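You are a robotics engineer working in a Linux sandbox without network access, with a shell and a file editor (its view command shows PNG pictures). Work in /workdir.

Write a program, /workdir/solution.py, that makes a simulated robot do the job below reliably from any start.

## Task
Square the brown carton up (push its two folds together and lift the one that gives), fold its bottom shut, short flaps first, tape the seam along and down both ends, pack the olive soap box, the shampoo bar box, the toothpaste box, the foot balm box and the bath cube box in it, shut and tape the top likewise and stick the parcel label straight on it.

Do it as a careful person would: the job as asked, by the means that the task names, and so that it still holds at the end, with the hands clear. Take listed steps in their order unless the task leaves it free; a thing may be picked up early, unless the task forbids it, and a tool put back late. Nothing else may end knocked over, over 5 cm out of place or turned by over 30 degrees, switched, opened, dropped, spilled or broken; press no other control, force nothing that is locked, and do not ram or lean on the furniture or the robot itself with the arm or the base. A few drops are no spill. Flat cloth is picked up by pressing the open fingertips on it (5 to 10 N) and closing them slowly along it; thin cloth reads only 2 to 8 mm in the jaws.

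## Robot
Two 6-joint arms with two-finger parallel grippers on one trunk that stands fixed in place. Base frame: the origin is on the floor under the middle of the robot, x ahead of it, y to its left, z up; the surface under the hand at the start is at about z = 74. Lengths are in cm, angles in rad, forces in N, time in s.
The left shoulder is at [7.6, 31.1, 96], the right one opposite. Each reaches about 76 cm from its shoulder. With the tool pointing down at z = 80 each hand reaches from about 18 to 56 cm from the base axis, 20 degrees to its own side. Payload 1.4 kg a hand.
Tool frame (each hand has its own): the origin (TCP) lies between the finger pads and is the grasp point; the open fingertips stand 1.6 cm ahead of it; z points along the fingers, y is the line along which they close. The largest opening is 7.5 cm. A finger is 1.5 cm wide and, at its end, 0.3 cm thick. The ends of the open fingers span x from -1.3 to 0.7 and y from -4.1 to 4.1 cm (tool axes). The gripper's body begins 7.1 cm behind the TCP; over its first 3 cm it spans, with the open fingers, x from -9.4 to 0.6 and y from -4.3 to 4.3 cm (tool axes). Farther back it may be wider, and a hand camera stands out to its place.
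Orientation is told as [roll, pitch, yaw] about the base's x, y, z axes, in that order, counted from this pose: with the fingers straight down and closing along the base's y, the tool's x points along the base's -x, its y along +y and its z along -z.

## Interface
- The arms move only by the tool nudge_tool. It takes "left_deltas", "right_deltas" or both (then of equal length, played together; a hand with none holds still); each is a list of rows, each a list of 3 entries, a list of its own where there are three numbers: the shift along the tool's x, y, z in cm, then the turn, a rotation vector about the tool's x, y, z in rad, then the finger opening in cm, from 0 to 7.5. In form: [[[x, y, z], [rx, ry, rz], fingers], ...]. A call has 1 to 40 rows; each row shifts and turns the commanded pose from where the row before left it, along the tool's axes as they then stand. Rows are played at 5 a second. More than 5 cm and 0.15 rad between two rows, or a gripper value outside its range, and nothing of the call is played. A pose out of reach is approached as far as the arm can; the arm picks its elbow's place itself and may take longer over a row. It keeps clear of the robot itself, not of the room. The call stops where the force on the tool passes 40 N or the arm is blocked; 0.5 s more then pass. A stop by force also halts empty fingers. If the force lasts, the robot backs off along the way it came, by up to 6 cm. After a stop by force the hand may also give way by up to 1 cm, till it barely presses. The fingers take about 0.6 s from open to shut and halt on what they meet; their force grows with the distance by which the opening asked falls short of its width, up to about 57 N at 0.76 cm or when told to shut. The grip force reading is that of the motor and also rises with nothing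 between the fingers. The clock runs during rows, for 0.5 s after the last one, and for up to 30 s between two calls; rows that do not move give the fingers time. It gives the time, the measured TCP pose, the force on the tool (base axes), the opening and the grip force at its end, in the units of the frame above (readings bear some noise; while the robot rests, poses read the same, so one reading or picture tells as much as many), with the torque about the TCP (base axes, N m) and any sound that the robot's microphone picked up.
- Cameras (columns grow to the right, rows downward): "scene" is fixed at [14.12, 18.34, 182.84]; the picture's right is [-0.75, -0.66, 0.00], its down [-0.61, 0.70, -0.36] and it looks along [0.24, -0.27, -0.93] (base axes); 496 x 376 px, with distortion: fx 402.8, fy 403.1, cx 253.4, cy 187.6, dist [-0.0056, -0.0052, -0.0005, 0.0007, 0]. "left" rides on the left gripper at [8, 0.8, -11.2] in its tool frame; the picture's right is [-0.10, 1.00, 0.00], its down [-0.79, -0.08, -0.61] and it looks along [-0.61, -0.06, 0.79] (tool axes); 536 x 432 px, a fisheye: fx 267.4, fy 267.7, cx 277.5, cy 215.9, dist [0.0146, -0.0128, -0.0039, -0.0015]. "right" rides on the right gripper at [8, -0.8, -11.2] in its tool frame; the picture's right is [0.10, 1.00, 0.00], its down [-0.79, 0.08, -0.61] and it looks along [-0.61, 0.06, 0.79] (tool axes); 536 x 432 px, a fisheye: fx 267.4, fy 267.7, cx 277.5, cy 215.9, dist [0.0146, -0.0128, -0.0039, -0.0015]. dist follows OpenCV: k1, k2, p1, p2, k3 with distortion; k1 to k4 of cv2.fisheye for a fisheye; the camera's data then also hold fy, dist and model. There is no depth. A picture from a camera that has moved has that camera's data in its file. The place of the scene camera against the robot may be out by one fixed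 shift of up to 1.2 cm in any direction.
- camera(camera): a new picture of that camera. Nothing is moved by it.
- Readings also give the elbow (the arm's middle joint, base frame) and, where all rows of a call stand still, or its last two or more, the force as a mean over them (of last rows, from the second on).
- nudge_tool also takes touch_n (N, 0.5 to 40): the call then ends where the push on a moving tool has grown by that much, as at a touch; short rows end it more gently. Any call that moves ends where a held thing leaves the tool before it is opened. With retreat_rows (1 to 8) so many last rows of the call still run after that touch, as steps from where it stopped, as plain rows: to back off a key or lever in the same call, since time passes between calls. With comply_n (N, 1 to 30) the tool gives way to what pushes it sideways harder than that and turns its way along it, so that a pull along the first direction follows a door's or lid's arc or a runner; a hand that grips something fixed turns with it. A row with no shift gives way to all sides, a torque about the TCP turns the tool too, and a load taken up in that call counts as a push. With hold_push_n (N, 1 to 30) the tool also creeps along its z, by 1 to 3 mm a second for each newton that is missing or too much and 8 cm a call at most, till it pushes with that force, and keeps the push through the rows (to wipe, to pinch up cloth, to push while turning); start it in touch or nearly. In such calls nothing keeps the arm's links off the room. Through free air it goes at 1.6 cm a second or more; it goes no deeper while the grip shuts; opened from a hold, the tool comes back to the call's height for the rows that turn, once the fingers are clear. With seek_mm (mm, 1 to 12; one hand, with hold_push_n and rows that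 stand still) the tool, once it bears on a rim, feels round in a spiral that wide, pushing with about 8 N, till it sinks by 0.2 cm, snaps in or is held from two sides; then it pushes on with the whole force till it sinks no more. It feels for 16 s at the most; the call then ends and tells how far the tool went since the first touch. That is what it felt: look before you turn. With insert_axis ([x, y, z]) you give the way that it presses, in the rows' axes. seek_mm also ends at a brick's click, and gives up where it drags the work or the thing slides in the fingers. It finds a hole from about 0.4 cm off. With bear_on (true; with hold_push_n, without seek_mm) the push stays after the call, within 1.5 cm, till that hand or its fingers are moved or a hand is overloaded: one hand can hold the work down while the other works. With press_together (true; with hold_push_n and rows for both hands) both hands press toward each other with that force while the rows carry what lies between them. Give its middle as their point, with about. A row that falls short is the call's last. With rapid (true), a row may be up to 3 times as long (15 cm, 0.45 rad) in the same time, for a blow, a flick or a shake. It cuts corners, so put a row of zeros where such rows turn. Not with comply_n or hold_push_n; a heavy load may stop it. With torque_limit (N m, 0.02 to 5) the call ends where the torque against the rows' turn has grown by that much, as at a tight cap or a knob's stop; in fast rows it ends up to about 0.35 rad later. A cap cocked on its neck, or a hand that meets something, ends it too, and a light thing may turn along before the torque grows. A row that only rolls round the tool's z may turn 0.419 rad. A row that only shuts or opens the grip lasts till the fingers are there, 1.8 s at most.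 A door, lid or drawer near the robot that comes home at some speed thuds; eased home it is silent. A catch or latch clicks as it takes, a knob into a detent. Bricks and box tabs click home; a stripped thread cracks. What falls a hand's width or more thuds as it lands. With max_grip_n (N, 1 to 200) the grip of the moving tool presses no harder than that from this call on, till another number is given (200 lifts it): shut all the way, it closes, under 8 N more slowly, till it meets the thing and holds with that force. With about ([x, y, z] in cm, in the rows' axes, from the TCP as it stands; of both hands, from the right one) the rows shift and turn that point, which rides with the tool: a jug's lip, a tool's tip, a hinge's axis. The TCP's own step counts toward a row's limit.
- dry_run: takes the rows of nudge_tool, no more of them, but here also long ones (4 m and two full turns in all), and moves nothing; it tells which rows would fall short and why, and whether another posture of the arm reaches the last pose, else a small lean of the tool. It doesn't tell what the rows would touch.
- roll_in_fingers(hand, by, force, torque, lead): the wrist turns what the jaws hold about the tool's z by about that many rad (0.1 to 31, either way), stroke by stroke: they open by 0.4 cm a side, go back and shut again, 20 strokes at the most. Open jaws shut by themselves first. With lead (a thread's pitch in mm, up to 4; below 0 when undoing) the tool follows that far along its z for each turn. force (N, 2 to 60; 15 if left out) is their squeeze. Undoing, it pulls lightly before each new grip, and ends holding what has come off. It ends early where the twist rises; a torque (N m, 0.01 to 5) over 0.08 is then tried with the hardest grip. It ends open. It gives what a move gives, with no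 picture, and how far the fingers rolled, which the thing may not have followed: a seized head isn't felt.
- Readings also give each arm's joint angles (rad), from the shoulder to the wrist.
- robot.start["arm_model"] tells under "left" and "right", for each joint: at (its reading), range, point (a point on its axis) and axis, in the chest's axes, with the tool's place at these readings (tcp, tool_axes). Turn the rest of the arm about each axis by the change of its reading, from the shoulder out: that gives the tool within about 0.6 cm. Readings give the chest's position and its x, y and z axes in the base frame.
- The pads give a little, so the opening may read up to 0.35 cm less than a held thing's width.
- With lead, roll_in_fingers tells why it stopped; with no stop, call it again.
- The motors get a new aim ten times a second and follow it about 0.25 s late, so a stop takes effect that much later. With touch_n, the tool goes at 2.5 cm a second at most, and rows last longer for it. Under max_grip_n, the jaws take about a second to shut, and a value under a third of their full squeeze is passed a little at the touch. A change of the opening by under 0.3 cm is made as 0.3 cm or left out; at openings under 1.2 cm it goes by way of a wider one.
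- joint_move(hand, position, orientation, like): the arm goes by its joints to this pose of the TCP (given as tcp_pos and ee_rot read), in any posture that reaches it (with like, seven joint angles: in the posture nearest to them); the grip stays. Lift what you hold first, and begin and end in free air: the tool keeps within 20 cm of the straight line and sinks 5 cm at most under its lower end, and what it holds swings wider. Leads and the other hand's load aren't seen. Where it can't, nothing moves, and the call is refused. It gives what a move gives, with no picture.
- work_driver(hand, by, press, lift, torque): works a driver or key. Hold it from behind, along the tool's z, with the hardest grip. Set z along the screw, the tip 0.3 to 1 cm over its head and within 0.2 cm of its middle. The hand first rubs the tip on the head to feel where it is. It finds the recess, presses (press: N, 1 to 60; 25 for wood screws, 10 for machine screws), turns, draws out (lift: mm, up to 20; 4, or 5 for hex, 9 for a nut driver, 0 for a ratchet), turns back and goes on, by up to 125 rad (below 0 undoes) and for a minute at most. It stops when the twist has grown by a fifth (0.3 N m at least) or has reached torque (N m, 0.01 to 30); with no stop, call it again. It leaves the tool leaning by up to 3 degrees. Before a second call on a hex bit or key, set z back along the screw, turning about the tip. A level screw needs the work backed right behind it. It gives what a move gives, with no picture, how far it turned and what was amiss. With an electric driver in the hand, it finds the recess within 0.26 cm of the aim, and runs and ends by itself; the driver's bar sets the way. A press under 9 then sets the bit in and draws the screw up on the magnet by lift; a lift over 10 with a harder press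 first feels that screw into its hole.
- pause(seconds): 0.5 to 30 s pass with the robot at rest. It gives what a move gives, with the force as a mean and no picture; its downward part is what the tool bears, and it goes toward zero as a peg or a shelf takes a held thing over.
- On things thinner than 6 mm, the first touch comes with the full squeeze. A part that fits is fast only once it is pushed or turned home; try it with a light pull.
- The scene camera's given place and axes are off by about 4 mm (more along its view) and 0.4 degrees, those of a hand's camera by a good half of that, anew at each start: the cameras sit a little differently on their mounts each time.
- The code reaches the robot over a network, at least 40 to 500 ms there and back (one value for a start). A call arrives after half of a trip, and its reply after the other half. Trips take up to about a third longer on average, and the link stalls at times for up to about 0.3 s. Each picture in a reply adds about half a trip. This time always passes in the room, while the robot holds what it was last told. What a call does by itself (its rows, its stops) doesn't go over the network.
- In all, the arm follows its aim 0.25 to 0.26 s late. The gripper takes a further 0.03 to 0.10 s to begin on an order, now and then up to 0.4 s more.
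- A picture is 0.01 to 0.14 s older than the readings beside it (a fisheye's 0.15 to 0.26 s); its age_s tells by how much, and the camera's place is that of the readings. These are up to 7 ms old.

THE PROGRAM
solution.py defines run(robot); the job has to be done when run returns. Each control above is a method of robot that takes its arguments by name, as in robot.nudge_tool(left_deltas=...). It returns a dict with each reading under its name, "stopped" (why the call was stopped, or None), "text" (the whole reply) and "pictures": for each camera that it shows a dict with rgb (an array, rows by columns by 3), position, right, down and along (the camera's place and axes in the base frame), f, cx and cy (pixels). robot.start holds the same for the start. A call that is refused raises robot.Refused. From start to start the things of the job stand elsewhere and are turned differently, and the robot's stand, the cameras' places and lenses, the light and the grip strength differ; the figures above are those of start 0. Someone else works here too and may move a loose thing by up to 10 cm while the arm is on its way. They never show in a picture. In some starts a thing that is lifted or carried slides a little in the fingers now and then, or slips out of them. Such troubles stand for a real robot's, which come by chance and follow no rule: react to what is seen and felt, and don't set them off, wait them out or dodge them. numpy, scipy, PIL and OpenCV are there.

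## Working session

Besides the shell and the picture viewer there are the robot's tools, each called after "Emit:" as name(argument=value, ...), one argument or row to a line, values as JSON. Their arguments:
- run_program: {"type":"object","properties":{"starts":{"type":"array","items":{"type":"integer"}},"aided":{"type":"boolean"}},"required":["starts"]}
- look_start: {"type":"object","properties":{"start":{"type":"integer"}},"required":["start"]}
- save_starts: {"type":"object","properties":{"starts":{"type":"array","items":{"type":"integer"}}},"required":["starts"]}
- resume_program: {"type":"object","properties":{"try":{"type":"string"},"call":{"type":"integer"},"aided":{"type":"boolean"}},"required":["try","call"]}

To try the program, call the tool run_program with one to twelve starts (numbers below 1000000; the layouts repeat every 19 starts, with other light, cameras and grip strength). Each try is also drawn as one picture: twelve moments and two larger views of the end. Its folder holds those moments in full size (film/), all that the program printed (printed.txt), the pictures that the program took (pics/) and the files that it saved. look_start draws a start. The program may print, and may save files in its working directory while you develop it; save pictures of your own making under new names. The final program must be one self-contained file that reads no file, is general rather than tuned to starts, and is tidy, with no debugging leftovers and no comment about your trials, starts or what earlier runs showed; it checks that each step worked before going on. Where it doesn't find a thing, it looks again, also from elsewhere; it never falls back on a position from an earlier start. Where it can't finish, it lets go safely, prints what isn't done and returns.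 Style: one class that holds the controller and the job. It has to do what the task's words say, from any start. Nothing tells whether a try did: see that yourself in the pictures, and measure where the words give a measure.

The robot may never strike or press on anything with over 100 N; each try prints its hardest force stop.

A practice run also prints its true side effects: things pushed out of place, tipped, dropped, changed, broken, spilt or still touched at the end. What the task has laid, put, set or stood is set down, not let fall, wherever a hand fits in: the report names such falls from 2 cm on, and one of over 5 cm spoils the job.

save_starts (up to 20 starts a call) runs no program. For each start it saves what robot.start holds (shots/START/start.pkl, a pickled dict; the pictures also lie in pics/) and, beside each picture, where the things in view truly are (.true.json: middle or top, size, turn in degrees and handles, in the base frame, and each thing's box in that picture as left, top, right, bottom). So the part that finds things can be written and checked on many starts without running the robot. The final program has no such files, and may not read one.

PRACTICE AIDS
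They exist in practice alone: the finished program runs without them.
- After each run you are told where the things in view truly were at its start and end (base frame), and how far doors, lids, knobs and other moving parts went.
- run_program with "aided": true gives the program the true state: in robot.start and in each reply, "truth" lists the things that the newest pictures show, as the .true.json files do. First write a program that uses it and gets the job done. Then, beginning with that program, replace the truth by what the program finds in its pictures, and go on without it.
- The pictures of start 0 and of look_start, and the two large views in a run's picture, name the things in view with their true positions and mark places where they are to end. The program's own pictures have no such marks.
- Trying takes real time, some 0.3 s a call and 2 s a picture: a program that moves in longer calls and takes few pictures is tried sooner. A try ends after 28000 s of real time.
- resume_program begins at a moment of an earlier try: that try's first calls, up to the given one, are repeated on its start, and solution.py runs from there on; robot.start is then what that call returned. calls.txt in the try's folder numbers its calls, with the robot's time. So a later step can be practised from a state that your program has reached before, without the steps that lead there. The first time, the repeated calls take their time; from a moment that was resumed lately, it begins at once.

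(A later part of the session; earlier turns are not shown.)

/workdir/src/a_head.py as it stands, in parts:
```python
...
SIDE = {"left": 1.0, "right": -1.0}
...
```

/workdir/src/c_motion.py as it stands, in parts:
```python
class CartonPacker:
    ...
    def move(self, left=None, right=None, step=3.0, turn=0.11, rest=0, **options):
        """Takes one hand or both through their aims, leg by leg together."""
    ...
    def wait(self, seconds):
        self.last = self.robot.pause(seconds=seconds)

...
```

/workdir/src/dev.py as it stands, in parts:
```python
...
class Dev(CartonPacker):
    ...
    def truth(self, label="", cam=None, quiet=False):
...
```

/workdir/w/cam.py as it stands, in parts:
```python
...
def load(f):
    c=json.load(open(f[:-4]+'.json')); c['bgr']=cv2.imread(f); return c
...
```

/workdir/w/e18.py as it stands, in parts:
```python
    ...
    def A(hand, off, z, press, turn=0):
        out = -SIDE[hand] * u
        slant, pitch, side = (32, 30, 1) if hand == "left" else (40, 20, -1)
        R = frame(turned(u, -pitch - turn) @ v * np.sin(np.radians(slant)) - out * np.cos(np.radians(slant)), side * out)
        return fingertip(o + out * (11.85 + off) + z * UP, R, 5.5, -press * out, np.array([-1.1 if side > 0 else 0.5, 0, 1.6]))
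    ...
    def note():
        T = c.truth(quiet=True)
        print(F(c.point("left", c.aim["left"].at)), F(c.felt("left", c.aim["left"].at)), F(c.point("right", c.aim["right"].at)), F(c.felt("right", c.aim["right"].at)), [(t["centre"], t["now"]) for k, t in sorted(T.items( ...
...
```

```bash
cd /workdir; cat src/a_head.py src/c_motion.py
```

```text
"""Makes up a flat carton, tapes its bottom, packs five boxes, tapes its top and labels it."""
import itertools
import re
from collections import namedtuple

import cv2
import numpy as np
from scipy import ndimage
from scipy.optimize import least_squares, minimize
from scipy.spatial.transform import Rotation

# ---- the robot (cm, N, rad; angles whose names end in _deg or that go to `turned` are degrees) ----
UP = np.array([0.0, 0.0, 1.0])
AHEAD = np.array([1.0, 0.0, 0.0])
SIDE = {"left": 1.0, "right": -1.0}
OTHER = {"left": "right", "right": "left"}
TOOL_DOWN = np.diag([-1.0, 1.0, -1.0])
LIMITS = np.array([[-2.58, 3.01], [-1.53, 2.05], [0.04, 3.05], [-1.53, 1.53], [0.04, 3.10], [-2.05, 2.05]])
STIFFNESS = np.array([80.0, 80.0, 80.0, 10.0, 10.0, 10.0]) * 100  # N cm / rad
PARKED = np.array([-1.25, -0.1, 1.5, 1.35, 1.57, 0.0])
TIP = np.array([-0.25, 0.0, 1.6])  # between the fingertips, tool axes
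TABLE = 74.0

# A tool pose with the finger opening, and the force that the tool is to put on things at its point `at`.
Aim = namedtuple("Aim", "p R gap push at", defaults=(None,) * 5)
Block = namedtuple("Block", "centre R half")
Load = namedtuple("Load", "balls centre weight")


class Trouble(Exception):
    """A step that could not be done."""


def unit(v):
    v = np.asarray(v, float)
    return v / np.linalg.norm(v, axis=-1, keepdims=True)


def turned(axis, degrees):
    return Rotation.from_rotvec(unit(axis) * np.radians(degrees)).as_matrix()


def rotvec(R):
    return Rotation.from_matrix(R).as_rotvec()


def heading(degrees):
    return np.array([np.cos(np.radians(degrees)), np.sin(np.radians(degrees)), 0.0])


def bearing(v):
    return float(np.degrees(np.arctan2(v[1], v[0])))


def wrapped(degrees, period=360.0):
    return (degrees + period / 2) % period - period / 2


def frame(z, x):
    """Axes with this z, and x as near the given one as can be."""
    z = unit(z)
    x = unit(np.asarray(x, float) - np.dot(x, z) * z)
    return np.column_stack([x, np.cross(z, x), z])


def leaning(toward, degrees, x):
    """Axes of a tool that points down, but by so many degrees toward a level direction."""
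    return frame(unit(toward) * np.sin(np.radians(degrees)) - UP * np.cos(np.radians(degrees)), x)


def fingertip(point, R, gap=None, push=None, at=TIP):
    """The aim that puts the tool's point `at` on `point`."""
    return Aim(np.asarray(point, float) - R @ at, R, gap, push, at)


def dot(a, b):
    return np.sum(a * b, axis=-1)


def inverse_kinematics(hand, p, R):
    """Joint angles for tool poses, and how far they are from any limit (below zero: out of reach)."""
    s = SIDE[hand]
    x, z = R[..., 0], R[..., 2]
    w = p - 4.4 * x - 16.62 * z - np.array([6.0, 30.0 * s, 96.0])
    swing = np.arctan2(w[..., 1], w[..., 0])
    out = np.stack([np.cos(swing), np.sin(swing), 0 * swing], -1)
    pitch = (np.arctan2(dot(z, out), z[..., 2]) + np.pi / 2) % (2 * np.pi) - np.pi / 2
    r = dot(w, out) - 2.0 - 7.4 * np.sin(pitch)
    h = w[..., 2] - 7.4 * np.cos(pitch)
    upper, fore, crank = 26.4, np.hypot(6.0, 24.5), np.arctan2(6.0, 24.5)
    span = np.hypot(r, h)
    bend = np.arccos(np.clip((span ** 2 - upper ** 2 - fore ** 2) / (2 * upper * fore), -1, 1))
    shoulder = np.arctan2(r, h) - np.arctan2(fore * np.sin(bend), upper + fore * np.cos(bend))
    across = np.cos(pitch)[..., None] * out - np.sin(pitch)[..., None] * UP
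    q = np.stack([-s * swing, shoulder, bend + crank, pitch - shoulder - bend - crank,
                  np.arccos(np.clip(-s * dot(z, np.cross(UP, out)), -1, 1)),
                  -s * np.arctan2(dot(np.cross(across, x), z), dot(across, x))], -1)
    margin = np.minimum(q - LIMITS[:, 0], LIMITS[:, 1] - q).min(-1)
    return q, np.minimum(margin, np.minimum((upper + fore - span) / 10, np.sin(q[..., 4]) - 0.12))


def chain(hand, q):
    """Points and axes of the six joints, and the tool's pose, for joint angles."""
    s = SIDE[hand]
    q = np.asarray(q, float)[..., None]
    swing = -s * q[..., 0, :]
    out = np.concatenate([np.cos(swing), np.sin(swing), 0 * swing], -1)
    side = np.cross(UP, out)

    def along(angle):
        return np.sin(angle) * out + np.cos(angle) * UP

    fore = q[..., 1, :] + q[..., 2, :]
    pitch = fore + q[..., 3, :]
    base = np.array([6.0, 30.0 * s, 96.0]) + 0 * out
    shoulder = base + 2 * out
    elbow = shoulder + 26.4 * along(q[..., 1, :])
    knuckle = elbow + 24.5 * along(fore) - 6 * along(fore + np.pi / 2)
    wrist = knuckle + 7.4 * along(pitch)
    across = along(pitch + np.pi / 2)
    z = -s * np.cos(q[..., 4, :]) * side + np.sin(q[..., 4, :]) * along(pitch)
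    x = np.cos(q[..., 5, :]) * across - s * np.sin(q[..., 5, :]) * np.cross(z, across)
    points = np.stack([base, shoulder, elbow, knuckle, wrist, wrist], -2)
    axes = np.stack([-s * UP + 0 * out, side, side, side, -s * across, -s * z], -2)
    return points, axes, wrist + 4.4 * x + 16.62 * z, np.stack([x, np.cross(z, x), z], -1)


def joint_torques(hand, q, point, force):
    points, axes = chain(hand, q)[:2]
    return np.cross(axes, point - points) @ force


def hand_balls(gap):
    """The gripper with its camera as balls (x, y, z, radius) in tool axes."""
    balls = [(-4.4, 0, z, 3.0) for z in (-11.5, -14.5, -17.5)]
    balls += [(x, y, -8.0, 1.6) for x in (-7.9, -5.6, -3.2, -0.9) for y in (-3.3, -1.1, 1.1, 3.3)]
    balls += [(9.0, 0, -11.7, 2.0), (6.0, 0, -13.0, 1.0), (3.5, 0, -14.2, 1.0), (1.0, 0, -15.4, 1.0)]
    for z, back, thick in ((1.3, -1.1, 0.4), (0.2, -1.9, 0.7), (-1.0, -3.0, 1.0), (-2.4, -4.3, 1.5),
                           (-4.0, -5.9, 2.3), (-5.6, -8.6, 3.0)):
        r = thick / 2
        for x in np.linspace(back + r, 0.6 - r, 2 if z > 0 else 3):
            balls += [(x, side * (gap / 2 + r), z, r) for side in (-1, 1)]
    return np.array(balls)


def arm_balls(hand, q, tool):
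    """Centres and radii of balls that cover an arm and what is given in its tool axes."""
    points, axes, p, R = chain(hand, q)
    shoulder, elbow, knuckle, wrist = (points[..., k, :] for k in (1, 2, 3, 4))
    outward = SIDE[hand] * axes[..., 4, :]
    crank = np.cross(unit(knuckle - elbow), axes[..., 2, :])
    links = [(shoulder + (elbow - shoulder) * t, 4.5) for t in (0.4, 0.6, 0.8, 1.0)]
    links += [(elbow + (knuckle - elbow) * t + crank * 5 * (1 - t), 4.0) for t in (0.15, 0.35, 0.55, 0.7, 0.85, 1.0)]
    links += [(wrist, 3.7), (wrist + 4.0 * outward, 3.9), (wrist + 7.0 * outward, 3.9)]
    centres = np.concatenate([np.stack([c for c, _ in links], -2),
                              p[..., None, :] + tool[:, :3] @ np.swapaxes(R, -1, -2)], -2)
    return centres, np.concatenate([[r for _, r in links], tool[:, 3]])


def block_distance(block, points):
    beyond = np.abs((points - block.centre) @ block.R) - block.half
    return np.linalg.norm(np.maximum(beyond, 0), axis=-1) + np.minimum(beyond.max(-1), 0)


class CartonPacker:
    """The controller of the two arms, and the job."""

    def __init__(self, robot):
        self.robot = robot
        self.last = robot.start
        self.random = np.random.default_rng(1)
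        self.held = {hand: None for hand in SIDE}
        self.aim, self.sent = {}, {}
        for hand in SIDE:
            self.take_up(hand, float(self.last[hand + "_finger_gap"]))
        self.blocks = {"robot": [Block(np.array([0.0, 0.0, 80.0]), np.eye(3), np.array([15.0, 40.0, 10.0])),
                                 Block(np.array([-7.0, 0.0, 140.0]), np.eye(3), np.array([5.0, 5.0, 50.0]))]}
        self.start_job()

    # ---------------------------------------------------------------- moving the arms

    def pose(self, hand):
        """The tool's pose as it is read."""
        R = Rotation.from_euler("xyz", self.last[hand + "_ee_rot"]).as_matrix() @ TOOL_DOWN
        return np.array(self.last[hand + "_tcp_pos"], float), R

    def point(self, hand, at=TIP):
        p, R = self.pose(hand)
        return p + R @ at

    def opening(self, hand):
        return float(self.last[hand + "_finger_gap"])

    def take_up(self, hand, gap):
        """Go on from where the hand stands."""
        self.aim[hand] = Aim(*self.pose(hand), gap, np.zeros(3), TIP)
        self.sent[hand] = self.command(hand, self.aim[hand])

    def command(self, hand, aim):
        """The pose to ask for, so that the soft joints give the aim under its push and the held weight."""
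        load = self.held[hand]
        if not load and (aim.push is None or not np.any(aim.push)):
            return aim.p, aim.R
        q = inverse_kinematics(hand, aim.p, aim.R)[0]
        torque = np.zeros(6)
        if aim.push is not None:
            torque += joint_torques(hand, q, aim.p + aim.R @ (TIP if aim.at is None else aim.at), aim.push)
        if load:
            torque += joint_torques(hand, q, aim.p + aim.R @ load.centre, load.weight * UP)
        return chain(hand, q + torque / STIFFNESS)[2:]

    def felt(self, hand, at=TIP):
        """The force that the tool puts on things at its point `at`, from how far the joints have given."""
        p, R = self.pose(hand)
        q = inverse_kinematics(hand, p, R)[0]
        torque = (inverse_kinematics(hand, *self.sent[hand])[0] - q) * STIFFNESS
        load = self.held[hand]
        if load:
            torque -= joint_torques(hand, q, p + R @ load.centre, load.weight * UP)
        trust = 1 / np.array([50.0, 50.0, 50.0, 8.0, 8.0, 8.0])
        levers = joint_torques(hand, q, p + R @ at, np.eye(3))
        return np.linalg.lstsq(levers * trust[:, None], torque * trust, rcond=None)[0]

    def completed(self, hand, path):
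        """The path from the present aim on, with what each aim leaves open filled in."""
        full = [self.aim[hand]]
        for aim in [path] if isinstance(path, Aim) else path:
            before = full[-1]
            full.append(Aim(before.p if aim.p is None else np.asarray(aim.p, float),
                            before.R if aim.R is None else aim.R,
                            before.gap if aim.gap is None else aim.gap,
                            np.zeros(3) if aim.push is None else np.asarray(aim.push, float),
                            before.at if aim.at is None else aim.at))
        return full

    @staticmethod
    def between(a, b, t):
        R = a.R @ Rotation.from_rotvec(rotvec(a.R.T @ b.R) * t).as_matrix()
        point = (1 - t) * (a.p + a.R @ b.at) + t * (b.p + b.R @ b.at)
        return Aim(point - R @ b.at, R, b.gap, (1 - t) * a.push + t * b.push, b.at)

    def move(self, left=None, right=None, step=3.0, turn=0.11, rest=0, **options):
        """Takes one hand or both through their aims, leg by leg together."""
        paths = {hand: self.completed(hand, path) for hand, path in (("left", left), ("right", right))
                 if path is not None}
        legs = max(len(path) for path in paths.values()) - 1
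        counts = np.ones(legs, int)
        for hand, path in paths.items():
            path += [path[-1]] * (legs + 1 - len(path))
            poses = [self.sent[hand]] + [self.command(hand, aim) for aim in path[1:]]
            for k, (a, b) in enumerate(zip(poses, poses[1:])):
                size = max(np.linalg.norm(b[0] - a[0]) / step, np.linalg.norm(rotvec(a[1].T @ b[1])) / turn)
                counts[k] = max(counts[k], int(np.ceil(size - 1e-6)))
        rows = {}
        for hand, path in paths.items():
            aims = [self.between(a, b, (k + 1) / n) for a, b, n in zip(path, path[1:], counts) for k in range(n)]
            rows[hand] = [(aim, self.command(hand, aim)) for aim in aims + [aims[-1]] * rest]
            p, R = (np.array([pose[k] for _, pose in rows[hand]]) for k in (0, 1))
            if inverse_kinematics(hand, p, R)[1].min() < -0.005:
                raise Trouble(f"the {hand} arm does not reach far enough")
        for first in range(0, int(counts.sum()) + rest, 40):
            if self.play({hand: r[first:first + 40] for hand, r in rows.items()}, options):
                return False
        return True

    def play(self, rows, options):
        """One call of the robot. Tells whether it ended early."""
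        deltas = {}
        for hand, steps in rows.items():
            p, R = self.sent[hand]
            deltas[hand + "_deltas"] = []
            for aim, (next_p, next_R) in steps:
                shift, twist = R.T @ (next_p - p), rotvec(R.T @ next_R)
                shift *= min(1.0, 4.95 / max(np.linalg.norm(shift), 1e-9))
                twist *= min(1.0, 0.149 / max(np.linalg.norm(twist), 1e-9))
                deltas[hand + "_deltas"].append([shift.tolist(), twist.tolist(), float(aim.gap)])
                p, R = p + R @ shift, R @ Rotation.from_rotvec(twist).as_matrix()
            self.aim[hand], self.sent[hand] = steps[-1][0], (p, R)
        self.last = self.robot.nudge_tool(**deltas, **options)
        short = "out of reach" in self.last["text"]
        if short or self.last["stopped"]:
            for hand in rows:
                self.take_up(hand, self.aim[hand].gap)
        if short:
            raise Trouble("a move fell short: " + re.search(r".*out of reach.*", self.last["text"]).group())
        return bool(self.last["stopped"])

    def wait(self, seconds):
        self.last = self.robot.pause(seconds=seconds)

    def fingers(self, hand, gap, rest=3, **options):
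        self.move(**{hand: self.aim[hand]._replace(gap=gap)}, rest=rest, **options)

    def shifted(self, hand, by, gap=None):
        """The present aim, shifted and without its push."""
        return Aim(self.aim[hand].p + by, self.aim[hand].R, gap)

    # ---------------------------------------------------------------- keeping clear of things

    def tool_balls(self, hand, gap=None):
        load = self.held[hand]
        if load:
            return np.vstack([hand_balls(self.opening(hand)), load.balls])
        return hand_balls(self.aim[hand].gap if gap is None else gap)

    def joints(self, hand):
        return inverse_kinematics(hand, self.aim[hand].p, self.aim[hand].R)[0]

    def arms_apart(self, hand, q, other_q, gap=None):
        mine, my_radii = arm_balls(hand, q, self.tool_balls(hand, gap))
        its, its_radii = arm_balls(OTHER[hand], other_q, self.tool_balls(OTHER[hand]))
        squares = (dot(mine, mine)[..., :, None] + dot(its, its)[..., None, :]
                   - 2 * mine @ np.swapaxes(its, -1, -2))
        return (np.sqrt(np.maximum(squares, 0)) - my_radii[:, None] - its_radii).min((-1, -2)) - 1.5

    def clearance(self, hand, q, gap=None, ignore=()):
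        """The least distance of the arm at these joint angles from the table, the things and the robot."""
        centres, radii = arm_balls(hand, q, self.tool_balls(hand, gap))
        distance = np.full(centres.shape[:-1], 99.0) if "table" in ignore else centres[..., 2] - TABLE
        for name, blocks in self.blocks.items():
            if name not in ignore:
                for block in blocks:
                    distance = np.minimum(distance, block_distance(block, centres))
        least = (distance - radii).min(-1)
        own = np.linalg.norm(centres[..., 13:, None, :] - centres[..., None, :8, :], axis=-1)
        least = np.minimum(least, (own - radii[13:, None] - radii[:8]).min((-1, -2)) + 1.0)
        if "arm" not in ignore:
            least = np.minimum(least, self.arms_apart(hand, q, self.joints(OTHER[hand]), gap))
        return least

    def rate(self, hand, aims, ignore=(), gap=None):
        """How well the arm reaches all these aims (rad), and how clear it keeps there (cm)."""
        p, R = np.array([aim.p for aim in aims]), np.array([aim.R for aim in aims])
        q, reach = inverse_kinematics(hand, p, R)
        reach = reach.min()
        if len(q) > 1 and np.abs(np.diff(q[:, 3:], axis=0)).max() > 2.0:
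            reach = -1.0
        if reach < 0.02:
            return reach, -99.0
        if any(aim.push is not None for aim in aims):
            poses = [self.command(hand, aim) for aim in aims]
            reach = min(reach, inverse_kinematics(hand, *(np.array(x) for x in zip(*poses)))[1].min())
        return reach, self.clearance(hand, q, aims[0].gap if gap is None else gap, ignore).min()

    def choose(self, hand, options, ignore=(), need=0.3, enough=2.5, what="its work"):
        """Of options (cost, aims, ...), the one that is best reached and keeps clear."""
        best, best_score = None, -np.inf
        for option in sorted(options, key=lambda o: o[0]):
            if -option[0] <= best_score:
                break
            reach, clear = self.rate(hand, option[1], ignore)
            score = -option[0] - 4 * max(0.2 - reach, 0) - 0.5 * max(enough - clear, 0)
            if reach > 0.03 and clear >= need and score > best_score:
                best, best_score = option, score
        if best is None:
            raise Trouble(f"the {hand} hand has no way to {what}")
        return best

    def route(self, hand, goal, gap, ignore):
        """Joint angles of a free way from where the arm is to the goal."""
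        start = self.joints(hand)
        at_ends = self.clearance(hand, np.array([start, goal]), gap, ignore)

        def line(a, b):
            return np.linspace(a, b, int(np.abs(b - a).max() / 0.04) + 2)

        def free(a, b):
            q = line(a, b)
            off = np.abs(q[:, None] - np.array([start, goal])).max(-1)
            need = np.minimum(3.0, (at_ends - 0.3 + 4 * off).min(-1))
            return bool(np.all(self.clearance(hand, q, gap, ignore) >= need))

        if free(start, goal):
            return line(start, goal)
        low = np.maximum(LIMITS[:, 0] + 0.05, [-1.6, -0.9, 0.3, -9, 0.3, -9])
        high = np.minimum(LIMITS[:, 1] - 0.05, [1.3, 1.2, 2.4, 9, 2.8, 9])
        trees = [[(start, None)], [(goal, None)]]
        for k in range(1500):
            tree, facing = trees[k % 2], trees[1 - k % 2]
            target = self.random.uniform(low, high)
            if k % 4 < 2:
                near = tree[self.random.integers(len(tree))][0]
                target = np.clip(near + self.random.normal([0, -0.25, -0.1, 0.1, 0, 0], 0.25), low, high)
            parent = min(tree, key=lambda node: np.linalg.norm(node[0] - target))
            q = parent[0] + (target - parent[0]) * min(1.0, 0.7 / np.linalg.norm(target - parent[0]))
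            if not free(parent[0], q):
                continue
            tree.append((q, parent))
            across = min(facing, key=lambda node: np.linalg.norm(node[0] - q))
            if free(q, across[0]):
                halves = []
                for node in (tree[-1], across)[::1 if k % 2 == 0 else -1]:
                    halves.append([])
                    while node:
                        halves[-1].append(node[0])
                        node = node[1]
                way = np.vstack([line(a, b)[:-1] for a, b in itertools.pairwise(halves[0][::-1] + halves[1])] + [goal])
                for _ in range(30):
                    a, b = sorted(self.random.integers(len(way), size=2))
                    if b > a + 2 and free(way[a], way[b]):
                        way = np.vstack([way[:a], line(way[a], way[b]), way[b + 1:]])
                return way
        raise Trouble(f"the {hand} arm finds no free way")

    def paced(self, hand, way, count=None):
        """So many joint angles along a way that the tool goes evenly, a row each."""
        p, R = chain(hand, way)[2:]
        turns = np.linalg.norm(rotvec(np.swapaxes(R[:-1], 1, 2) @ R[1:]), axis=1)
        sizes = np.maximum.reduce([np.linalg.norm(np.diff(p, axis=0), axis=1) / 3.8, turns / 0.125,
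                                   np.abs(np.diff(way, axis=0)).max(1) / 0.2])
        gone = np.concatenate([[0], np.cumsum(sizes + 1e-6)])
        marks = np.linspace(0, gone[-1], (count or int(gone[-1]) + 1) + 1)[1:]
        return np.column_stack([np.interp(marks, gone, angles) for angles in way.T])

    def travel(self, left=None, right=None, ignore=(), rest=0):
        """Takes one hand or both through free air to their aims."""
        aims = {hand: self.completed(hand, aim)[-1] for hand, aim in (("left", left), ("right", right))
                if aim is not None}
        goals = {}
        for hand, aim in aims.items():
            goals[hand], reach = inverse_kinematics(hand, aim.p, aim.R)
            if reach < 0:
                raise Trouble(f"the {hand} arm does not reach far enough")
        gaps = {hand: max(aim.gap, self.aim[hand].gap) for hand, aim in aims.items()}
        both = len(aims) == 2
        ways = {hand: self.route(hand, goals[hand], gaps[hand], tuple(ignore) + ("arm",) * both) for hand in aims}
        count = max(len(self.paced(hand, way)) for hand, way in ways.items())
        ways = {hand: self.paced(hand, way, count) for hand, way in ways.items()}
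        if both:
            apart = self.arms_apart("left", ways["left"], ways["right"])
            if apart.min() < min(3.0, apart[0] - 0.3, apart[-1] - 0.3):
                order = sorted(aims, key=lambda h: -self.arms_apart(h, goals[h], self.joints(OTHER[h])))
                for hand in order:
                    self.travel(**{hand: aims[hand]}, ignore=ignore, rest=rest)
                return
        paths = {hand: [Aim(p, R, aims[hand].gap, None, np.zeros(3)) for p, R in zip(*chain(hand, way)[2:])]
                 for hand, way in ways.items()}
        if not self.move(**paths, step=4.9, turn=0.148, rest=rest):
            raise Trouble("an arm met something on its way")

    def park(self, *hands):
        self.travel(**{hand: Aim(*chain(hand, PARKED)[2:]) for hand in hands or SIDE})
```

```bash
cd /workdir; cat src/e_job.py; cat src/dev.py 2>/dev/null || cat dev.py; cat build.py; cat w/e18.py
```

```text
    # ---------------------------------------------------------------- the job

    def start_job(self):
        self.carton = None

    def square_up(self):
        """Pushes the two folds together, lifts the right one and bends the walls past square."""
        u = self.carton.R[:, 0]
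        v = np.cross(UP, u)
        fold = {hand: np.array([*(self.carton.centre - 19.5 * side * u)[:2], TABLE]) for hand, side in SIDE.items()}

        def prop(out, z=0.0, push=None, lean=30):
            return fingertip(fold["left"] - out * u + z * UP, leaning(u, lean, -v), 0.0, push)

        def lifter(out, z, push=None, lean=18):
            return fingertip(fold["right"] + out * u + z * UP, leaning(-u, lean, -v), 0.0, push)

        def arc(angle, press, drive=3.0, radius=16.1):
            spoke = turned(v, -angle) @ u
            return lifter(radius * spoke @ u - 16.1, 0.3 + radius * spoke[2], drive * np.cross(spoke, v) - press * spoke)

        def bend(*steps):
            aims = [arc(*step) for step in steps]
            self.move(left=[prop(0, 0, max(-aim.push @ u, 2) * u - 1.5 * UP, np.interp(step[0], [55, 85], [30, 39]))
                            for step, aim in zip(steps, aims)], right=aims, step=1.5)

        def span():
            return np.linalg.norm(self.point("left") - self.point("right"))

        self.travel(left=prop(2.3, 4), right=lifter(2.3, 4))
        for height, lean, force in ((0.72, 18, 24), (0.3, -12, 27), (0.85, 18, 27), (0.55, 18, 30), (0.0, -12, 30)):
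            self.move(left=[prop(2, 0.5), prop(2, 0, -2 * UP)],
                      right=[lifter(2, 0.5, None, lean), lifter(2, 0, -2 * UP, lean)], step=1.5)
            z = self.point("right")[2] - TABLE + height
            asked = z + 0.5
            for _ in range(3 if height else 0):
                self.move(right=lifter(2, asked, None, lean))
                error = self.point("right")[2] - TABLE - z
                if abs(error) < 0.08:
                    break
                asked -= error
            self.move(left=[prop(0, 0, -1.5 * UP), prop(0, 0, 6 * u - 1.5 * UP)],
                      right=[lifter(0, z, None, lean), lifter(0, z, -6 * u, lean)], step=0.8)
            flat = span()
            for hand in SIDE:
                fold[hand] += (self.point(hand) - fold[hand]) @ u * u
            self.move(left=[prop(0, 0, f * u - 1.5 * UP) for f in (12, force)],
                      right=[lifter(-0.2, z + h, -f * unit(39 * u + h * UP), lean) for f, h in ((12, 2), (force, 3.5))],
                      step=1.5, rest=2)
            self.truth("pop")
            bend((25, 16, 1.5), (40, 10, 2.5))
            print("span", flat, span())
            if span() < flat - 1.2:
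                break
            self.move(left=[prop(0, 0, 8 * u), prop(0, 0, 4 * u), prop(2, 1)],
                      right=[lifter(-0.3, 4, -8 * u), lifter(0, 0.6, -4 * u), lifter(2, 1.5)], step=1.5)
        else:
            raise Trouble("the carton does not open")
        def fork(angle, press, drive=3.0, back=0.0):
            spoke = turned(v, -angle) @ u
            R = leaning(-u, np.interp(angle, [90, 135], [42, 22]), -v)
            depth = np.interp(angle, [45, 90, 135], [3.5, 2.0, 0.8]) - back
            return fingertip(fold["right"] - 16.1 * u + 0.3 * UP + 16.3 * spoke, R, 4.5,
                             drive * np.cross(spoke, v) - press * spoke, TIP - [0, 0, depth])

        def propped(*aims):
            self.move(left=[prop(0, 0, max(-aim.push @ u, 2) * u - 1.5 * UP, 39) for aim in aims], right=aims, step=1.5)

        propped(arc(55, 8)._replace(), arc(70, 6))
        a = arc(72, 4)
        R = fork(72, 0).R
        propped(fingertip(a.p + a.R @ TIP, R, 0.0, a.push))
        self.truth("notch"); self.say("right")
        propped(fingertip(a.p + a.R @ TIP, R, 4.5, a.push))
        self.truth("opened"); self.say("right")
        propped(fork(75, 8), fork(88, 10), fork(100, 12))
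        self.truth("100"); self.say("right", at=self.aim["right"].at)
        self.move(left=[prop(2, 0.5, None, 39), prop(7, 6, None, 39), prop(19, 14)])
        self.truth("left gone", "scene")
        for k in range(3):
            self.move(right=[fork(110, 10), fork(125, 7), fork(137, 6)], step=1.5)
            if k == 1: self.wait(5)
            self.truth("over"); self.say("right", at=self.aim["right"].at)
            self.move(right=[fork(125, 1, 1), fork(110, 0, 0, 0.7), fork(90, 0, 0, 1.2), fork(75, 0, 0, 2.5), fork(70, 0, 0, 4)], step=1.5)
            self.truth("back"); self.say("right", at=self.aim["right"].at)
            if k < 2:
                self.move(right=[fork(75, 0, 0, 0.5), fork(85, 9, 2), fork(100, 14)], step=1.5)
        self.move(right=self.shifted("right", 4 * u + 4 * UP))
        self.truth("free")
        origin = (fold["left"] + fold["right"]) / 2 - 8.0 * u
        self.carton = Block(origin + 8.35 * UP, np.column_stack([u, UP, -v]), np.array([11.85, 8.35, 13.05]))
        self.blocks["carton"] = [self.carton]

    def quarter_turn(self, place, yaw):
        """Takes the carton between both hands by its end walls and turns its near side up."""
        start = self.carton
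        u = start.R[:, 0]

        def carried(t, lift):
            R = turned(UP, t * wrapped(yaw - bearing(u))) @ turned(u, -90 * t) @ start.R
            centre = (1 - t) * start.centre + t * place
            return Block(np.array([*centre[:2], TABLE + np.abs(R[2]) @ start.half + lift]), R, start.half)

        stations = [carried(0, 0), carried(0, 1.0), *(carried(t, 1.8) for t in np.linspace(0.1, 1, 7)), carried(1, -0.6)]

        def grasp(hand, slant, pitch, camera_side):
            out = -SIDE[hand] * u
            R = frame(turned(u, -pitch) @ np.cross(UP, u) * np.sin(np.radians(slant)) - out * np.cos(np.radians(slant)),
                      camera_side * out)
            corner = np.array([-1.1 if camera_side > 0 else 0.5, 0.0, 1.6])

            def aim(carton, off=0.0, press=0.0):
                spin = carton.R @ start.R.T
                return fingertip(carton.centre + spin @ out * (start.half[0] + off), spin @ R, 5.5,
                                 -press * spin @ out, corner)
            return (0.0, [aim(stations[0], 3), *(aim(s, 0, 8) for s in stations), aim(stations[-1], 3)], aim,
                    (slant, pitch, camera_side))

        aims = {}
        for hand in SIDE:
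            options = [grasp(hand, slant, pitch, side) for slant in (25, 32, 40) for pitch in range(5, 46, 5)
                       for side in (1, -1)]
            best = self.choose(hand, options, ("carton", "arm"), what="turn the carton")
            print(best[3], self.rate(hand, best[1], ("carton", "arm")))
            aims[hand] = best[2]
        self.travel(**{hand: aim(stations[0], 3) for hand, aim in aims.items()})
        self.truth("", "left", True); self.truth("", "right", True)
        self.move(**{hand: [aim(stations[0], 0), aim(stations[0], 0, 8)] for hand, aim in aims.items()}, step=1.5)
        self.truth("pinched"); self.say("left", at=self.aim["left"].at); self.say("right", at=self.aim["left"].at)
        for s in stations[1:-1]:
            self.move(**{hand: aim(s, 0, 8) for hand, aim in aims.items()}, step=2.0, turn=0.08)
            T = self.truth("", quiet=True); 
            print(F(self.point("left")), F(self.point("right")), [(t["centre"], t["now"]) for k, t in sorted(T.items()) if k in ("left wall", "right wall")])
        self.truth("turned", "scene"); self.say("left", at=self.aim["left"].at); self.say("right", at=self.aim["left"].at)
        self.move(**{hand: [aim(stations[-1], 0, 8), aim(stations[-1], 0, 0), aim(stations[-1], 3)]
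                     for hand, aim in aims.items()}, step=1.2)
        self.carton = carried(1, 0)
        self.blocks["carton"] = [self.carton]

# ---------------------------------------------------------------- development only
import base64, pickle, traceback, zlib


def F(v, n=1):
    return "(" + " ".join(f"{x:.{n}f}" for x in np.ravel(v)) + ")"


class Counting:
    def __init__(self, robot, n):
        self.robot, self.n, self.start, self.Refused = robot, n, robot.start, robot.Refused
        self.truth = robot.start.get("truth")

    def __getattr__(self, name):
        def call(**k):
            r = getattr(self.robot, name)(**k)
            self.n += 1
            self.truth = r.get("truth")
            return r
        return call


class Dev(CartonPacker):
    T = None

    def say(self, hand, label="", at=TIP):
        p, R = self.pose(hand)
        a = self.aim[hand]
        print(f"[{self.robot.n}] {label} {hand[0]} at={F(p + R @ at)} e={F(p + R @ at - a.p - a.R @ at)} f={F(self.felt(hand, at))} g={self.opening(hand)} {self.last['stopped'] or ''}")

    def truth(self, label="", cam=None, quiet=False):
        if cam:
            self.robot.camera(camera=cam)
        if self.robot.truth is None:
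            return {}
        T = {t["name"].replace("brown carton ", ""): t for t in self.robot.truth}
        self.T = dict(self.T or {}, **T)
        W = {"".join(w[0] for w in k.split()): t["now"] for k, t in T.items() if "now" in t}
        wall = W.get("lw", W.get("rw", 180 - W.get("bw", 180)))
        s = f"wall={wall:.0f} " + " ".join(f"{k}={a:.0f}" for k, a in sorted(W.items()) if k[-1] == "f" and abs(a) > 0.6)
        c, i = T.get("brown carton"), T.get("inside")
        if not quiet:
            print(f"  T{self.robot.n}", label, s, (c["centre"], c["yaw"], c["tilt"]) if c else "", ("in", i["top"], i["yaw"]) if i and not c else "")
        return T

    def mark(self, name):
        state = {k: v for k, v in self.__dict__.items() if k not in ("robot", "last")}
        plain = lambda o: (type(o).__name__, [plain(x) for x in o]) if hasattr(o, "_fields") else ("dict", {k: plain(v) for k, v in o.items()}) if isinstance(o, dict) else (type(o).__name__, [plain(x) for x in o]) if isinstance(o, (list, tuple)) else ("raw", o)
        with open(f"state_{name}.pkl", "wb") as f:
            pickle.dump((self.robot.n, name, plain(state), {k: v for k, v in self.last.items() if k not in ("pictures", "truth")}), f)
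        print(f"== {name} call {self.robot.n} t={self.last['time_s']:.0f}")


def revive(x):
    kind, v = x
    if kind == "raw":
        return v
    if kind == "dict":
        return {k: revive(w) for k, w in v.items()}
    items = [revive(w) for w in v]
    return items if kind == "list" else tuple(items) if kind == "tuple" else globals()[kind](*items)


def make(robot, cls):
    if STATE:
        n, name, state, last = pickle.loads(zlib.decompress(base64.b64decode(STATE)))
        c = cls.__new__(cls)
        c.robot, c.last = Counting(robot, n), last
        c.__dict__.update(revive(state))
        return c, name
    return cls(Counting(robot, 0)), None


def true_blocks(c, T):
    for name, t in T.items():
        if "box" in name:
            c.blocks[name] = [Block(np.array(t["centre"]), turned(UP, t["yaw"]), np.array(t["size"]) / 2)]
        if "gun" in name:
            c.blocks["gun"] = [Block(np.array(t["centre"]), turned(UP, t["yaw"]), np.array(t["size"]) / 2)]
        if "label" in name and "feeder" not in c.blocks:
            R = turned(UP, t["yaw"])
            c.blocks["feeder"] = [Block(np.array(t["centre"][:2] + [77.8]) + 2.6 * R[:, 1], R, np.array([6, 7, 3.8]))]
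"""usage: build.py extra.py [state.pkl]   (dev build)  |  build.py final"""
import sys, glob, base64, zlib, pickle
parts = sorted(glob.glob('/workdir/src/[a-y]_*.py'))
s = "".join(open(p).read() for p in parts)
if sys.argv[1] == 'final':
    s += open('/workdir/src/z_run.py').read()
else:
    st = ''
    if len(sys.argv) > 2:
        raw = open(sys.argv[2], 'rb').read()
        st = base64.b64encode(zlib.compress(raw)).decode()
        print('resume at call', pickle.loads(raw)[:2])
    s += open('/workdir/src/dev.py').read() + f"\nSTATE = '{st}'\n" + open(sys.argv[1]).read()
compile(s, 'solution.py', 'exec')
open('/workdir/solution.py', 'w').write(s)

def run(robot):
    c, stage = make(robot, Dev)
    t = c.T["brown carton"]
    u = heading(t["yaw"]); v = np.cross(UP, u)
    o = np.array(t["centre"][:2] + [82.35]) + 1.0 * u
    c.blocks["carton"] = [Block(o, np.column_stack([u, UP, -v]), np.array([11.85, 8.35, 13.05]))]
    def A(hand, off, z, press, turn=0):
        out = -SIDE[hand] * u
        slant, pitch, side = (32, 30, 1) if hand == "left" else (40, 20, -1)
        R = frame(turned(u, -pitch - turn) @ v * np.sin(np.radians(slant)) - out * np.cos(np.radians(slant)), side * out)
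        return fingertip(o + out * (11.85 + off) + z * UP, R, 5.5, -press * out, np.array([-1.1 if side > 0 else 0.5, 0, 1.6]))
    c.travel(**{h: A(h, 3, 0, 0) for h in SIDE})
    c.move(**{h: [A(h, 0.0, 0, 0), A(h, 0.0, 0, 8)] for h in SIDE}, step=1.5)
    c.truth("", "scene"); c.truth("", "left"); c.truth("", "right")
    def note():
        T = c.truth(quiet=True)
        print(F(c.point("left", c.aim["left"].at)), F(c.felt("left", c.aim["left"].at)), F(c.point("right", c.aim["right"].at)), F(c.felt("right", c.aim["right"].at)), [(t["centre"], t["now"]) for k, t in sorted(T.items()) if k in ("left wall", "right wall")], T["brown carton"]["tilt"])
    c.move(**{h: A(h, 0.0, 9, 8) for h in SIDE}, step=2.0); note()
    for turn in (3, 9, 18, 30, 45, 60, 75, 90):
        c.move(**{h: A(h, 0.0, 9, 8, turn) for h in SIDE}, step=1.0, turn=0.05); note()
        print("   ", F(c.last["left_joint angles"], 2), F(c.last["right_joint angles"], 2))
```

```bash
cd /workdir; cat runs/032_start17/printed.txt | cut -c1-260; ls runs/032_start17 runs/032_start17/film; tail -12 runs/032_start17/calls.txt | cut -c1-200; python3 - <<'E'
import json
d=json.load(open('/workdir/shots/17/'+[f for f in __import__('os').listdir('/workdir/shots/17') if 'scene' in f and 'true' in f][0])) if False else None
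E
ls shots/17 shots/17/pics 2>/dev/null
```

```text
  T32  wall=91   
  T33  wall=91  ([44.4, -5.4, 74.2], -88.0, 0) 
  T34  wall=91  ([44.4, -5.4, 74.2], -88.0, 0) 
(43.4 6.0 90.8) (1.5 -8.2 -0.5) (44.8 -17.3 91.0) (-0.4 7.4 -0.0) [([43.5, 6.5, 90.4], 90.0), ([44.8, -16.9, 90.6], 90.0)] 1
(43.4 6.0 90.6) (0.5 -6.9 0.6) (44.8 -17.3 90.9) (-0.2 7.4 0.6) [([43.5, 6.4, 90.1], 89.4), ([44.7, -16.9, 90.5], 89.4)] 5
    (0.37 0.24 0.00 2.56 -0.83 0.90 -1.30) (-0.15 0.45 0.00 2.41 -0.76 0.53 1.44)
(43.0 5.0 91.4) (0.2 -4.6 0.4) (44.4 -16.7 91.1) (-0.7 4.3 1.0) [([41.4, 6.0, 82.6], 66.7), ([46.7, -15.5, 89.9], 66.7)] 19
    (0.38 0.20 0.00 2.51 -0.69 0.85 -1.26) (-0.13 0.41 0.00 2.36 -0.54 0.53 1.40)
(42.7 3.9 92.3) (-0.4 -0.6 0.6) (43.5 -15.9 91.4) (0.4 2.2 0.5) [([40.1, 6.2, 82.2], 55.7), ([44.6, -14.8, 91.1], 55.7)] 23
    (0.37 0.18 0.00 2.40 -0.49 0.77 -1.21) (-0.11 0.39 0.00 2.28 -0.24 0.52 1.36)
(42.8 3.6 93.2) (-0.1 -0.2 -0.6) (43.5 -15.6 92.1) (-0.8 0.3 -0.4) [([39.7, 9.2, 82.3], 81.7), ([42.5, -14.0, 82.3], 81.7)] 0
    (0.35 0.19 0.00 2.25 -0.23 0.70 -1.14) (-0.10 0.39 0.00 2.15 0.10 0.54 1.34)
(43.1 3.6 93.2) (-0.5 0.0 -0.2) (43.7 -15.6 92.3) (0.7 1.1 -0.5) [([39.7, 9.3, 82.3], 81.9), ([42.5, -13.9, 82.3], 81.9)] 0
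    (0.33 0.27 0.00 2.04 0.11 0.62 -1.08) (-0.09 0.45 0.00 1.95 0.52 0.58 1.32)
(43.4 3.7 93.1) (-0.4 0.1 -0.2) (44.1 -15.5 92.4) (-0.3 0.2 -0.3) [([39.7, 9.3, 82.3], 81.9), ([42.5, -13.9, 82.3], 81.9)] 0
    (0.30 0.40 0.00 1.80 0.44 0.54 -1.05) (-0.08 0.56 0.00 1.73 0.88 0.62 1.33)
(43.5 3.7 93.1) (-0.1 -0.3 -0.1) (44.3 -15.5 92.5) (-0.6 0.3 -0.2) [([39.7, 9.3, 82.3], 81.9), ([42.5, -13.9, 82.3], 81.9)] 0
    (0.28 0.57 0.00 1.52 0.81 0.47 -1.05) (-0.08 0.69 0.00 1.52 1.20 0.65 1.35)
(43.8 3.7 93.1) (-0.1 -0.4 -0.2) (44.6 -15.5 92.5) (-0.7 0.5 -0.1) [([39.8, 8.6, 82.2], 77.2), ([42.6, -14.6, 82.1], 77.2)] 0
    (0.26 0.79 0.00 1.20 1.19 0.39 -1.08) (-0.07 0.85 0.00 1.29 1.51 0.69 1.37)
runs/032_start17:
calls.txt
film
film.png
pics
printed.txt
solution.py

runs/032_start17/film:
00_35s.png
01_35s.png
02_35s.png
03_41s.png
04_41s.png
05_43s.png
06_43s.png
07_48s.png
08_48s.png
09_54s.png
10_54s.png
11_57s.png
32 43.0 s camera
33 43.1 s camera
34 43.2 s camera
35 44.8 s nudge_tool
36 45.8 s nudge_tool
37 47.0 s nudge_tool
38 48.4 s nudge_tool
39 50.0 s nudge_tool
40 51.8 s nudge_tool
41 53.6 s nudge_tool
42 55.4 s nudge_tool
43 57.2 s nudge_tool
shots/17:
pics
start.pkl

shots/17/pics:
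000_left.json
000_left.png
000_left.true.json
000_right.json
000_right.png
000_right.true.json
000_scene.json
000_scene.png
000_scene.true.json
```

```bash
cd /workdir; python3 - <<'E'
s=open('w/e18.py').read()
i=s.index("    for turn in (3, 9")
s=s[:i]+'''    for k in range(4):
        c.wait(1.5); note()
    for z in (5, 9, 5):
        c.move(**{h: A(h, 0.0, z, 8) for h in SIDE}, step=2.0); note()
    for turn in (-3, -9, 0, 2, 4, 6, 8, 10, 14):
        c.move(**{h: A(h, 0.0, 5, 8, turn) for h in SIDE}, step=1.0, turn=0.05); note()
        if c.T["brown carton"]["tilt"] > 17: break
        if turn in (4,): c.truth("", "left", True); c.truth("", "right", True); c.truth("", "scene", True)
'''
open('w/e19.py','w').write(s)
E
python3 build.py w/e19.py runs/021_start17/state_squared.pkl
```

```text
resume at call (29, 'squared')
```

Emit:
resume_program(
  try="021_start17",
  call=29,
  aided=true,
)

```text
start 17: the program ran to its end; ended at 66 s after 25 calls; force stops 0; side effects: kit carton right is still touched; kit carton left is still touched; picture: runs/033_start17/film.png
truly, at the start (base frame, cm): brown carton middle [44.0, -7.0, 74.2], turned -90.0 degrees; olive soap box middle [37.2, 25.6, 75.5], turned -82.0 degrees; brown carton inside top [39.5, -7.0, 82.3], turned -90.0 degrees; shampoo bar box middle [47.0, 14.9, 75.5], turned 52.0 degrees; toothpaste box middle [51.0, 26.6, 75.5], turned 82.0 degrees; foot balm box middle [61.7, 2.4, 75.8], turned -160.0 degrees; bath cube box middle [64.6, 19.1, 75.6], turned -110.0 degrees; parcel label middle [66.0, -35.0, 81.5], turned -90.0 degrees; brown carton front bottom flap middle [34.9, -7.0, 74.2], turned to 0.0 degrees (shut 90.0, open 0.0); brown carton left bottom flap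 middle [35.3, -3.5, 74.8], turned to 0.0 degrees (shut 90.0, open 0.0); brown carton back bottom flap middle [34.9, -23.0, 75.1], turned to 0.0 degrees (shut 90.0, open 0.0); brown carton left wall middle [44.0, -3.5, 74.8], turned to 2.0 degrees (shut 90.0, open 0.0); brown carton back wall middle [44.0, -23.0, 75.1], turned to 178.0 degrees (shut 90.0, open 0.0); brown carton front top flap middle [53.1, -7.0, 74.2], turned to 0.0 degrees (shut 90.0, open 0.0); brown carton left top flap middle [52.7, -3.5, 74.8], turned to 0.0 degrees (shut 90.0, open 0.0); brown carton back top flap middle [53.1, -23.0, 75.1], turned to 0.0 degrees (shut 90.0, open 0.0)
truly, at the end (base frame, cm): brown carton middle [43.8, -5.1, 74.2], turned -84.0 degrees; olive soap box middle [37.2, 25.6, 75.5], turned -82.0 degrees; shampoo bar box middle [47.0, 14.9, 75.5], turned 52.0 degrees; toothpaste box middle [51.0, 26.6, 75.5], turned 82.0 degrees; foot balm box middle [61.7, 2.4, 75.8], turned -160.0 degrees; bath cube box middle [64.6, 19.1, 75.6], turned -110.0 degrees; parcel label middle [66.0, -35.0, 81.5], turned -90.0 degrees; brown carton right wall middle [45.2, -16.9, 82.4], turned to 88.8 degrees (shut 90.0, open 0.0); brown carton left wall middle [42.5, 6.3, 82.4], turned to 88.9 degrees (shut 90.0, open 0.0); brown carton right bottom flap middle [36.5, -17.9, 82.3], turned to -0.0 degrees (shut 90.0, open 0.0); brown carton left top flap middle [51.2, 7.3, 82.4], turned to -0.0 degrees (shut 90.0, open 0.0); brown carton right top flap middle [53.9, -15.9, 82.3], turned to -0.0 degrees (shut 90.0, open 0.0); brown carton left bottom flap middle [33.8, 5.3, 82.4], turned to -0.0 degrees (shut 90.0, open 0.0); brown carton back wall middle [43.9, -5.4, 90.5], turned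 to 91.2 degrees (shut 90.0, open 0.0); brown carton back bottom flap middle [34.8, -6.5, 90.5], turned to 0.1 degrees (shut 90.0, open 0.0); brown carton back top flap middle [52.9, -4.4, 90.5], turned to 0.1 degrees (shut 90.0, open 0.0)
truly, parts that move: brown carton front bottom flap turns from 90 (shut) to 0 (open) degrees: 0 at the start, 0 to 0 on the way, 0 at the end; brown carton left bottom flap turns from 90 (shut) to 0 (open) degrees: 0 at the start, 0 to 0 on the way, -0 at the end; brown carton back bottom flap turns from 90 (shut) to 0 (open) degrees: 0 at the start, 0 to 0.1 on the way, 0.1 at the end; brown carton left wall turns from 90 (shut) to 0 (open) degrees: 2 at the start, 2 to 91.2 on the way, 88.9 at the end; brown carton back wall turns from 90 (shut) to 0 (open) degrees: 178 at the start, 88.8 to 178 on the way, 91.2 at the end; brown carton front top flap turns from 90 (shut) to 0 (open) degrees: 0 at the start, 0 to 0 on the way, 0 at the end; brown carton left top flap turns from 90 (shut) to 0 (open) degrees: 0 at the start, 0 to 0 on the way, -0 at the end; brown carton back top flap turns from 90 (shut) to 0 (open) degrees: 0 at the start, 0 to 0.1 on the way, 0.1 at the end
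  T32  wall=91   
  T33  wall=91  ([44.4, -5.4, 74.2], -88.0, 0) 
  T34  wall=91  ([44.4, -5.4, 74.2], -88.0, 0) 
(43.5 6.0 90.8) (1.8 -8.4 -0.5) (44.7 -17.3 91.1) (0.1 7.4 0.1) [([43.6, 6.5, 90.3], 90.1), ([44.7, -16.8, 90.6], 90.1)] 1
(43.5 6.0 90.8) (1.6 -8.3 -0.4) (44.7 -17.3 91.0) (-0.1 7.3 -0.0) [([43.6, 6.5, 90.3], 90.1), ([44.7, -16.8, 90.6], 90.1)] 1
(43.5 6.0 90.8) (1.6 -8.3 -0.4) (44.7 -17.3 91.0) (-0.1 7.3 -0.0) [([43.6, 6.5, 90.4], 90.1), ([44.7, -16.9, 90.6], 90.1)] 1
(43.5 6.0 90.8) (1.6 -8.3 -0.4) (44.7 -17.3 91.0) (-0.1 7.4 -0.0) [([43.6, 6.5, 90.4], 90.1), ([44.7, -16.9, 90.6], 90.1)] 1
(43.5 6.0 90.8) (1.5 -8.2 -0.3) (44.7 -17.3 91.0) (-0.1 7.4 -0.0) [([43.6, 6.5, 90.4], 90.2), ([44.7, -16.9, 90.6], 90.2)] 1
(43.7 6.0 87.0) (0.6 -7.3 0.9) (44.7 -17.3 87.3) (0.3 7.7 0.4) [([43.8, 6.5, 86.6], 90.1), ([44.6, -16.9, 86.9], 90.1)] 2
(43.5 6.0 90.6) (1.4 -8.0 -0.4) (44.8 -17.2 91.1) (-0.3 7.0 0.2) [([43.6, 6.5, 90.2], 89.8), ([44.7, -16.8, 90.6], 89.8)] 2
(43.6 6.0 86.9) (1.1 -7.6 0.7) (44.7 -17.3 87.3) (-0.1 7.4 0.4) [([43.7, 6.5, 86.6], 90.0), ([44.7, -16.9, 86.9], 90.0)] 2
(43.6 5.9 87.0) (1.0 -7.2 0.7) (44.9 -17.3 87.3) (-0.2 7.4 0.9) [([43.8, 6.5, 86.7], 90.4), ([44.9, -16.9, 87.0], 90.4)] 1
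(43.6 5.9 86.7) (0.5 -7.0 0.6) (44.8 -17.3 87.3) (-0.4 7.1 0.8) [([43.9, 6.5, 86.7], 90.3), ([44.8, -16.8, 87.1], 90.3)] 7
(43.4 6.0 86.6) (0.6 -7.6 0.1) (44.7 -17.3 87.0) (-0.6 7.3 -0.1) [([43.5, 6.5, 86.2], 89.8), ([44.6, -16.9, 86.6], 89.8)] 2
(43.4 6.0 86.6) (0.8 -7.7 -0.1) (44.7 -17.3 86.9) (-0.6 7.2 -0.3) [([43.5, 6.5, 86.2], 89.6), ([44.7, -16.9, 86.5], 89.6)] 4
(43.5 6.0 86.5) (0.0 -6.5 1.1) (44.7 -17.3 87.0) (-0.2 7.3 0.3) [([43.5, 6.5, 86.0], 89.4), ([44.6, -16.9, 86.5], 89.4)] 6
(43.4 6.0 86.6) (1.2 -7.6 -0.0) (44.6 -17.3 87.0) (-0.7 7.3 -0.6) [([43.4, 6.5, 86.0], 89.3), ([44.5, -16.9, 86.5], 89.3)] 8
(43.6 5.9 87.1) (0.5 -7.1 0.3) (44.7 -17.3 87.0) (-0.4 7.5 0.3) [([42.5, 6.4, 82.4], 89.1), ([44.8, -16.8, 82.4], 89.1)] 0
(43.6 5.9 87.2) (1.0 -7.6 -0.4) (44.8 -17.3 87.1) (-0.9 7.3 -0.1) [([42.5, 6.4, 82.4], 89.2), ([45.0, -16.9, 82.4], 89.2)] 0
(43.7 5.8 87.5) (0.6 -7.1 -0.5) (44.9 -17.4 87.1) (-1.6 7.2 -0.5) [([42.5, 6.3, 82.4], 88.9), ([45.2, -16.9, 82.4], 88.8)] 0
```

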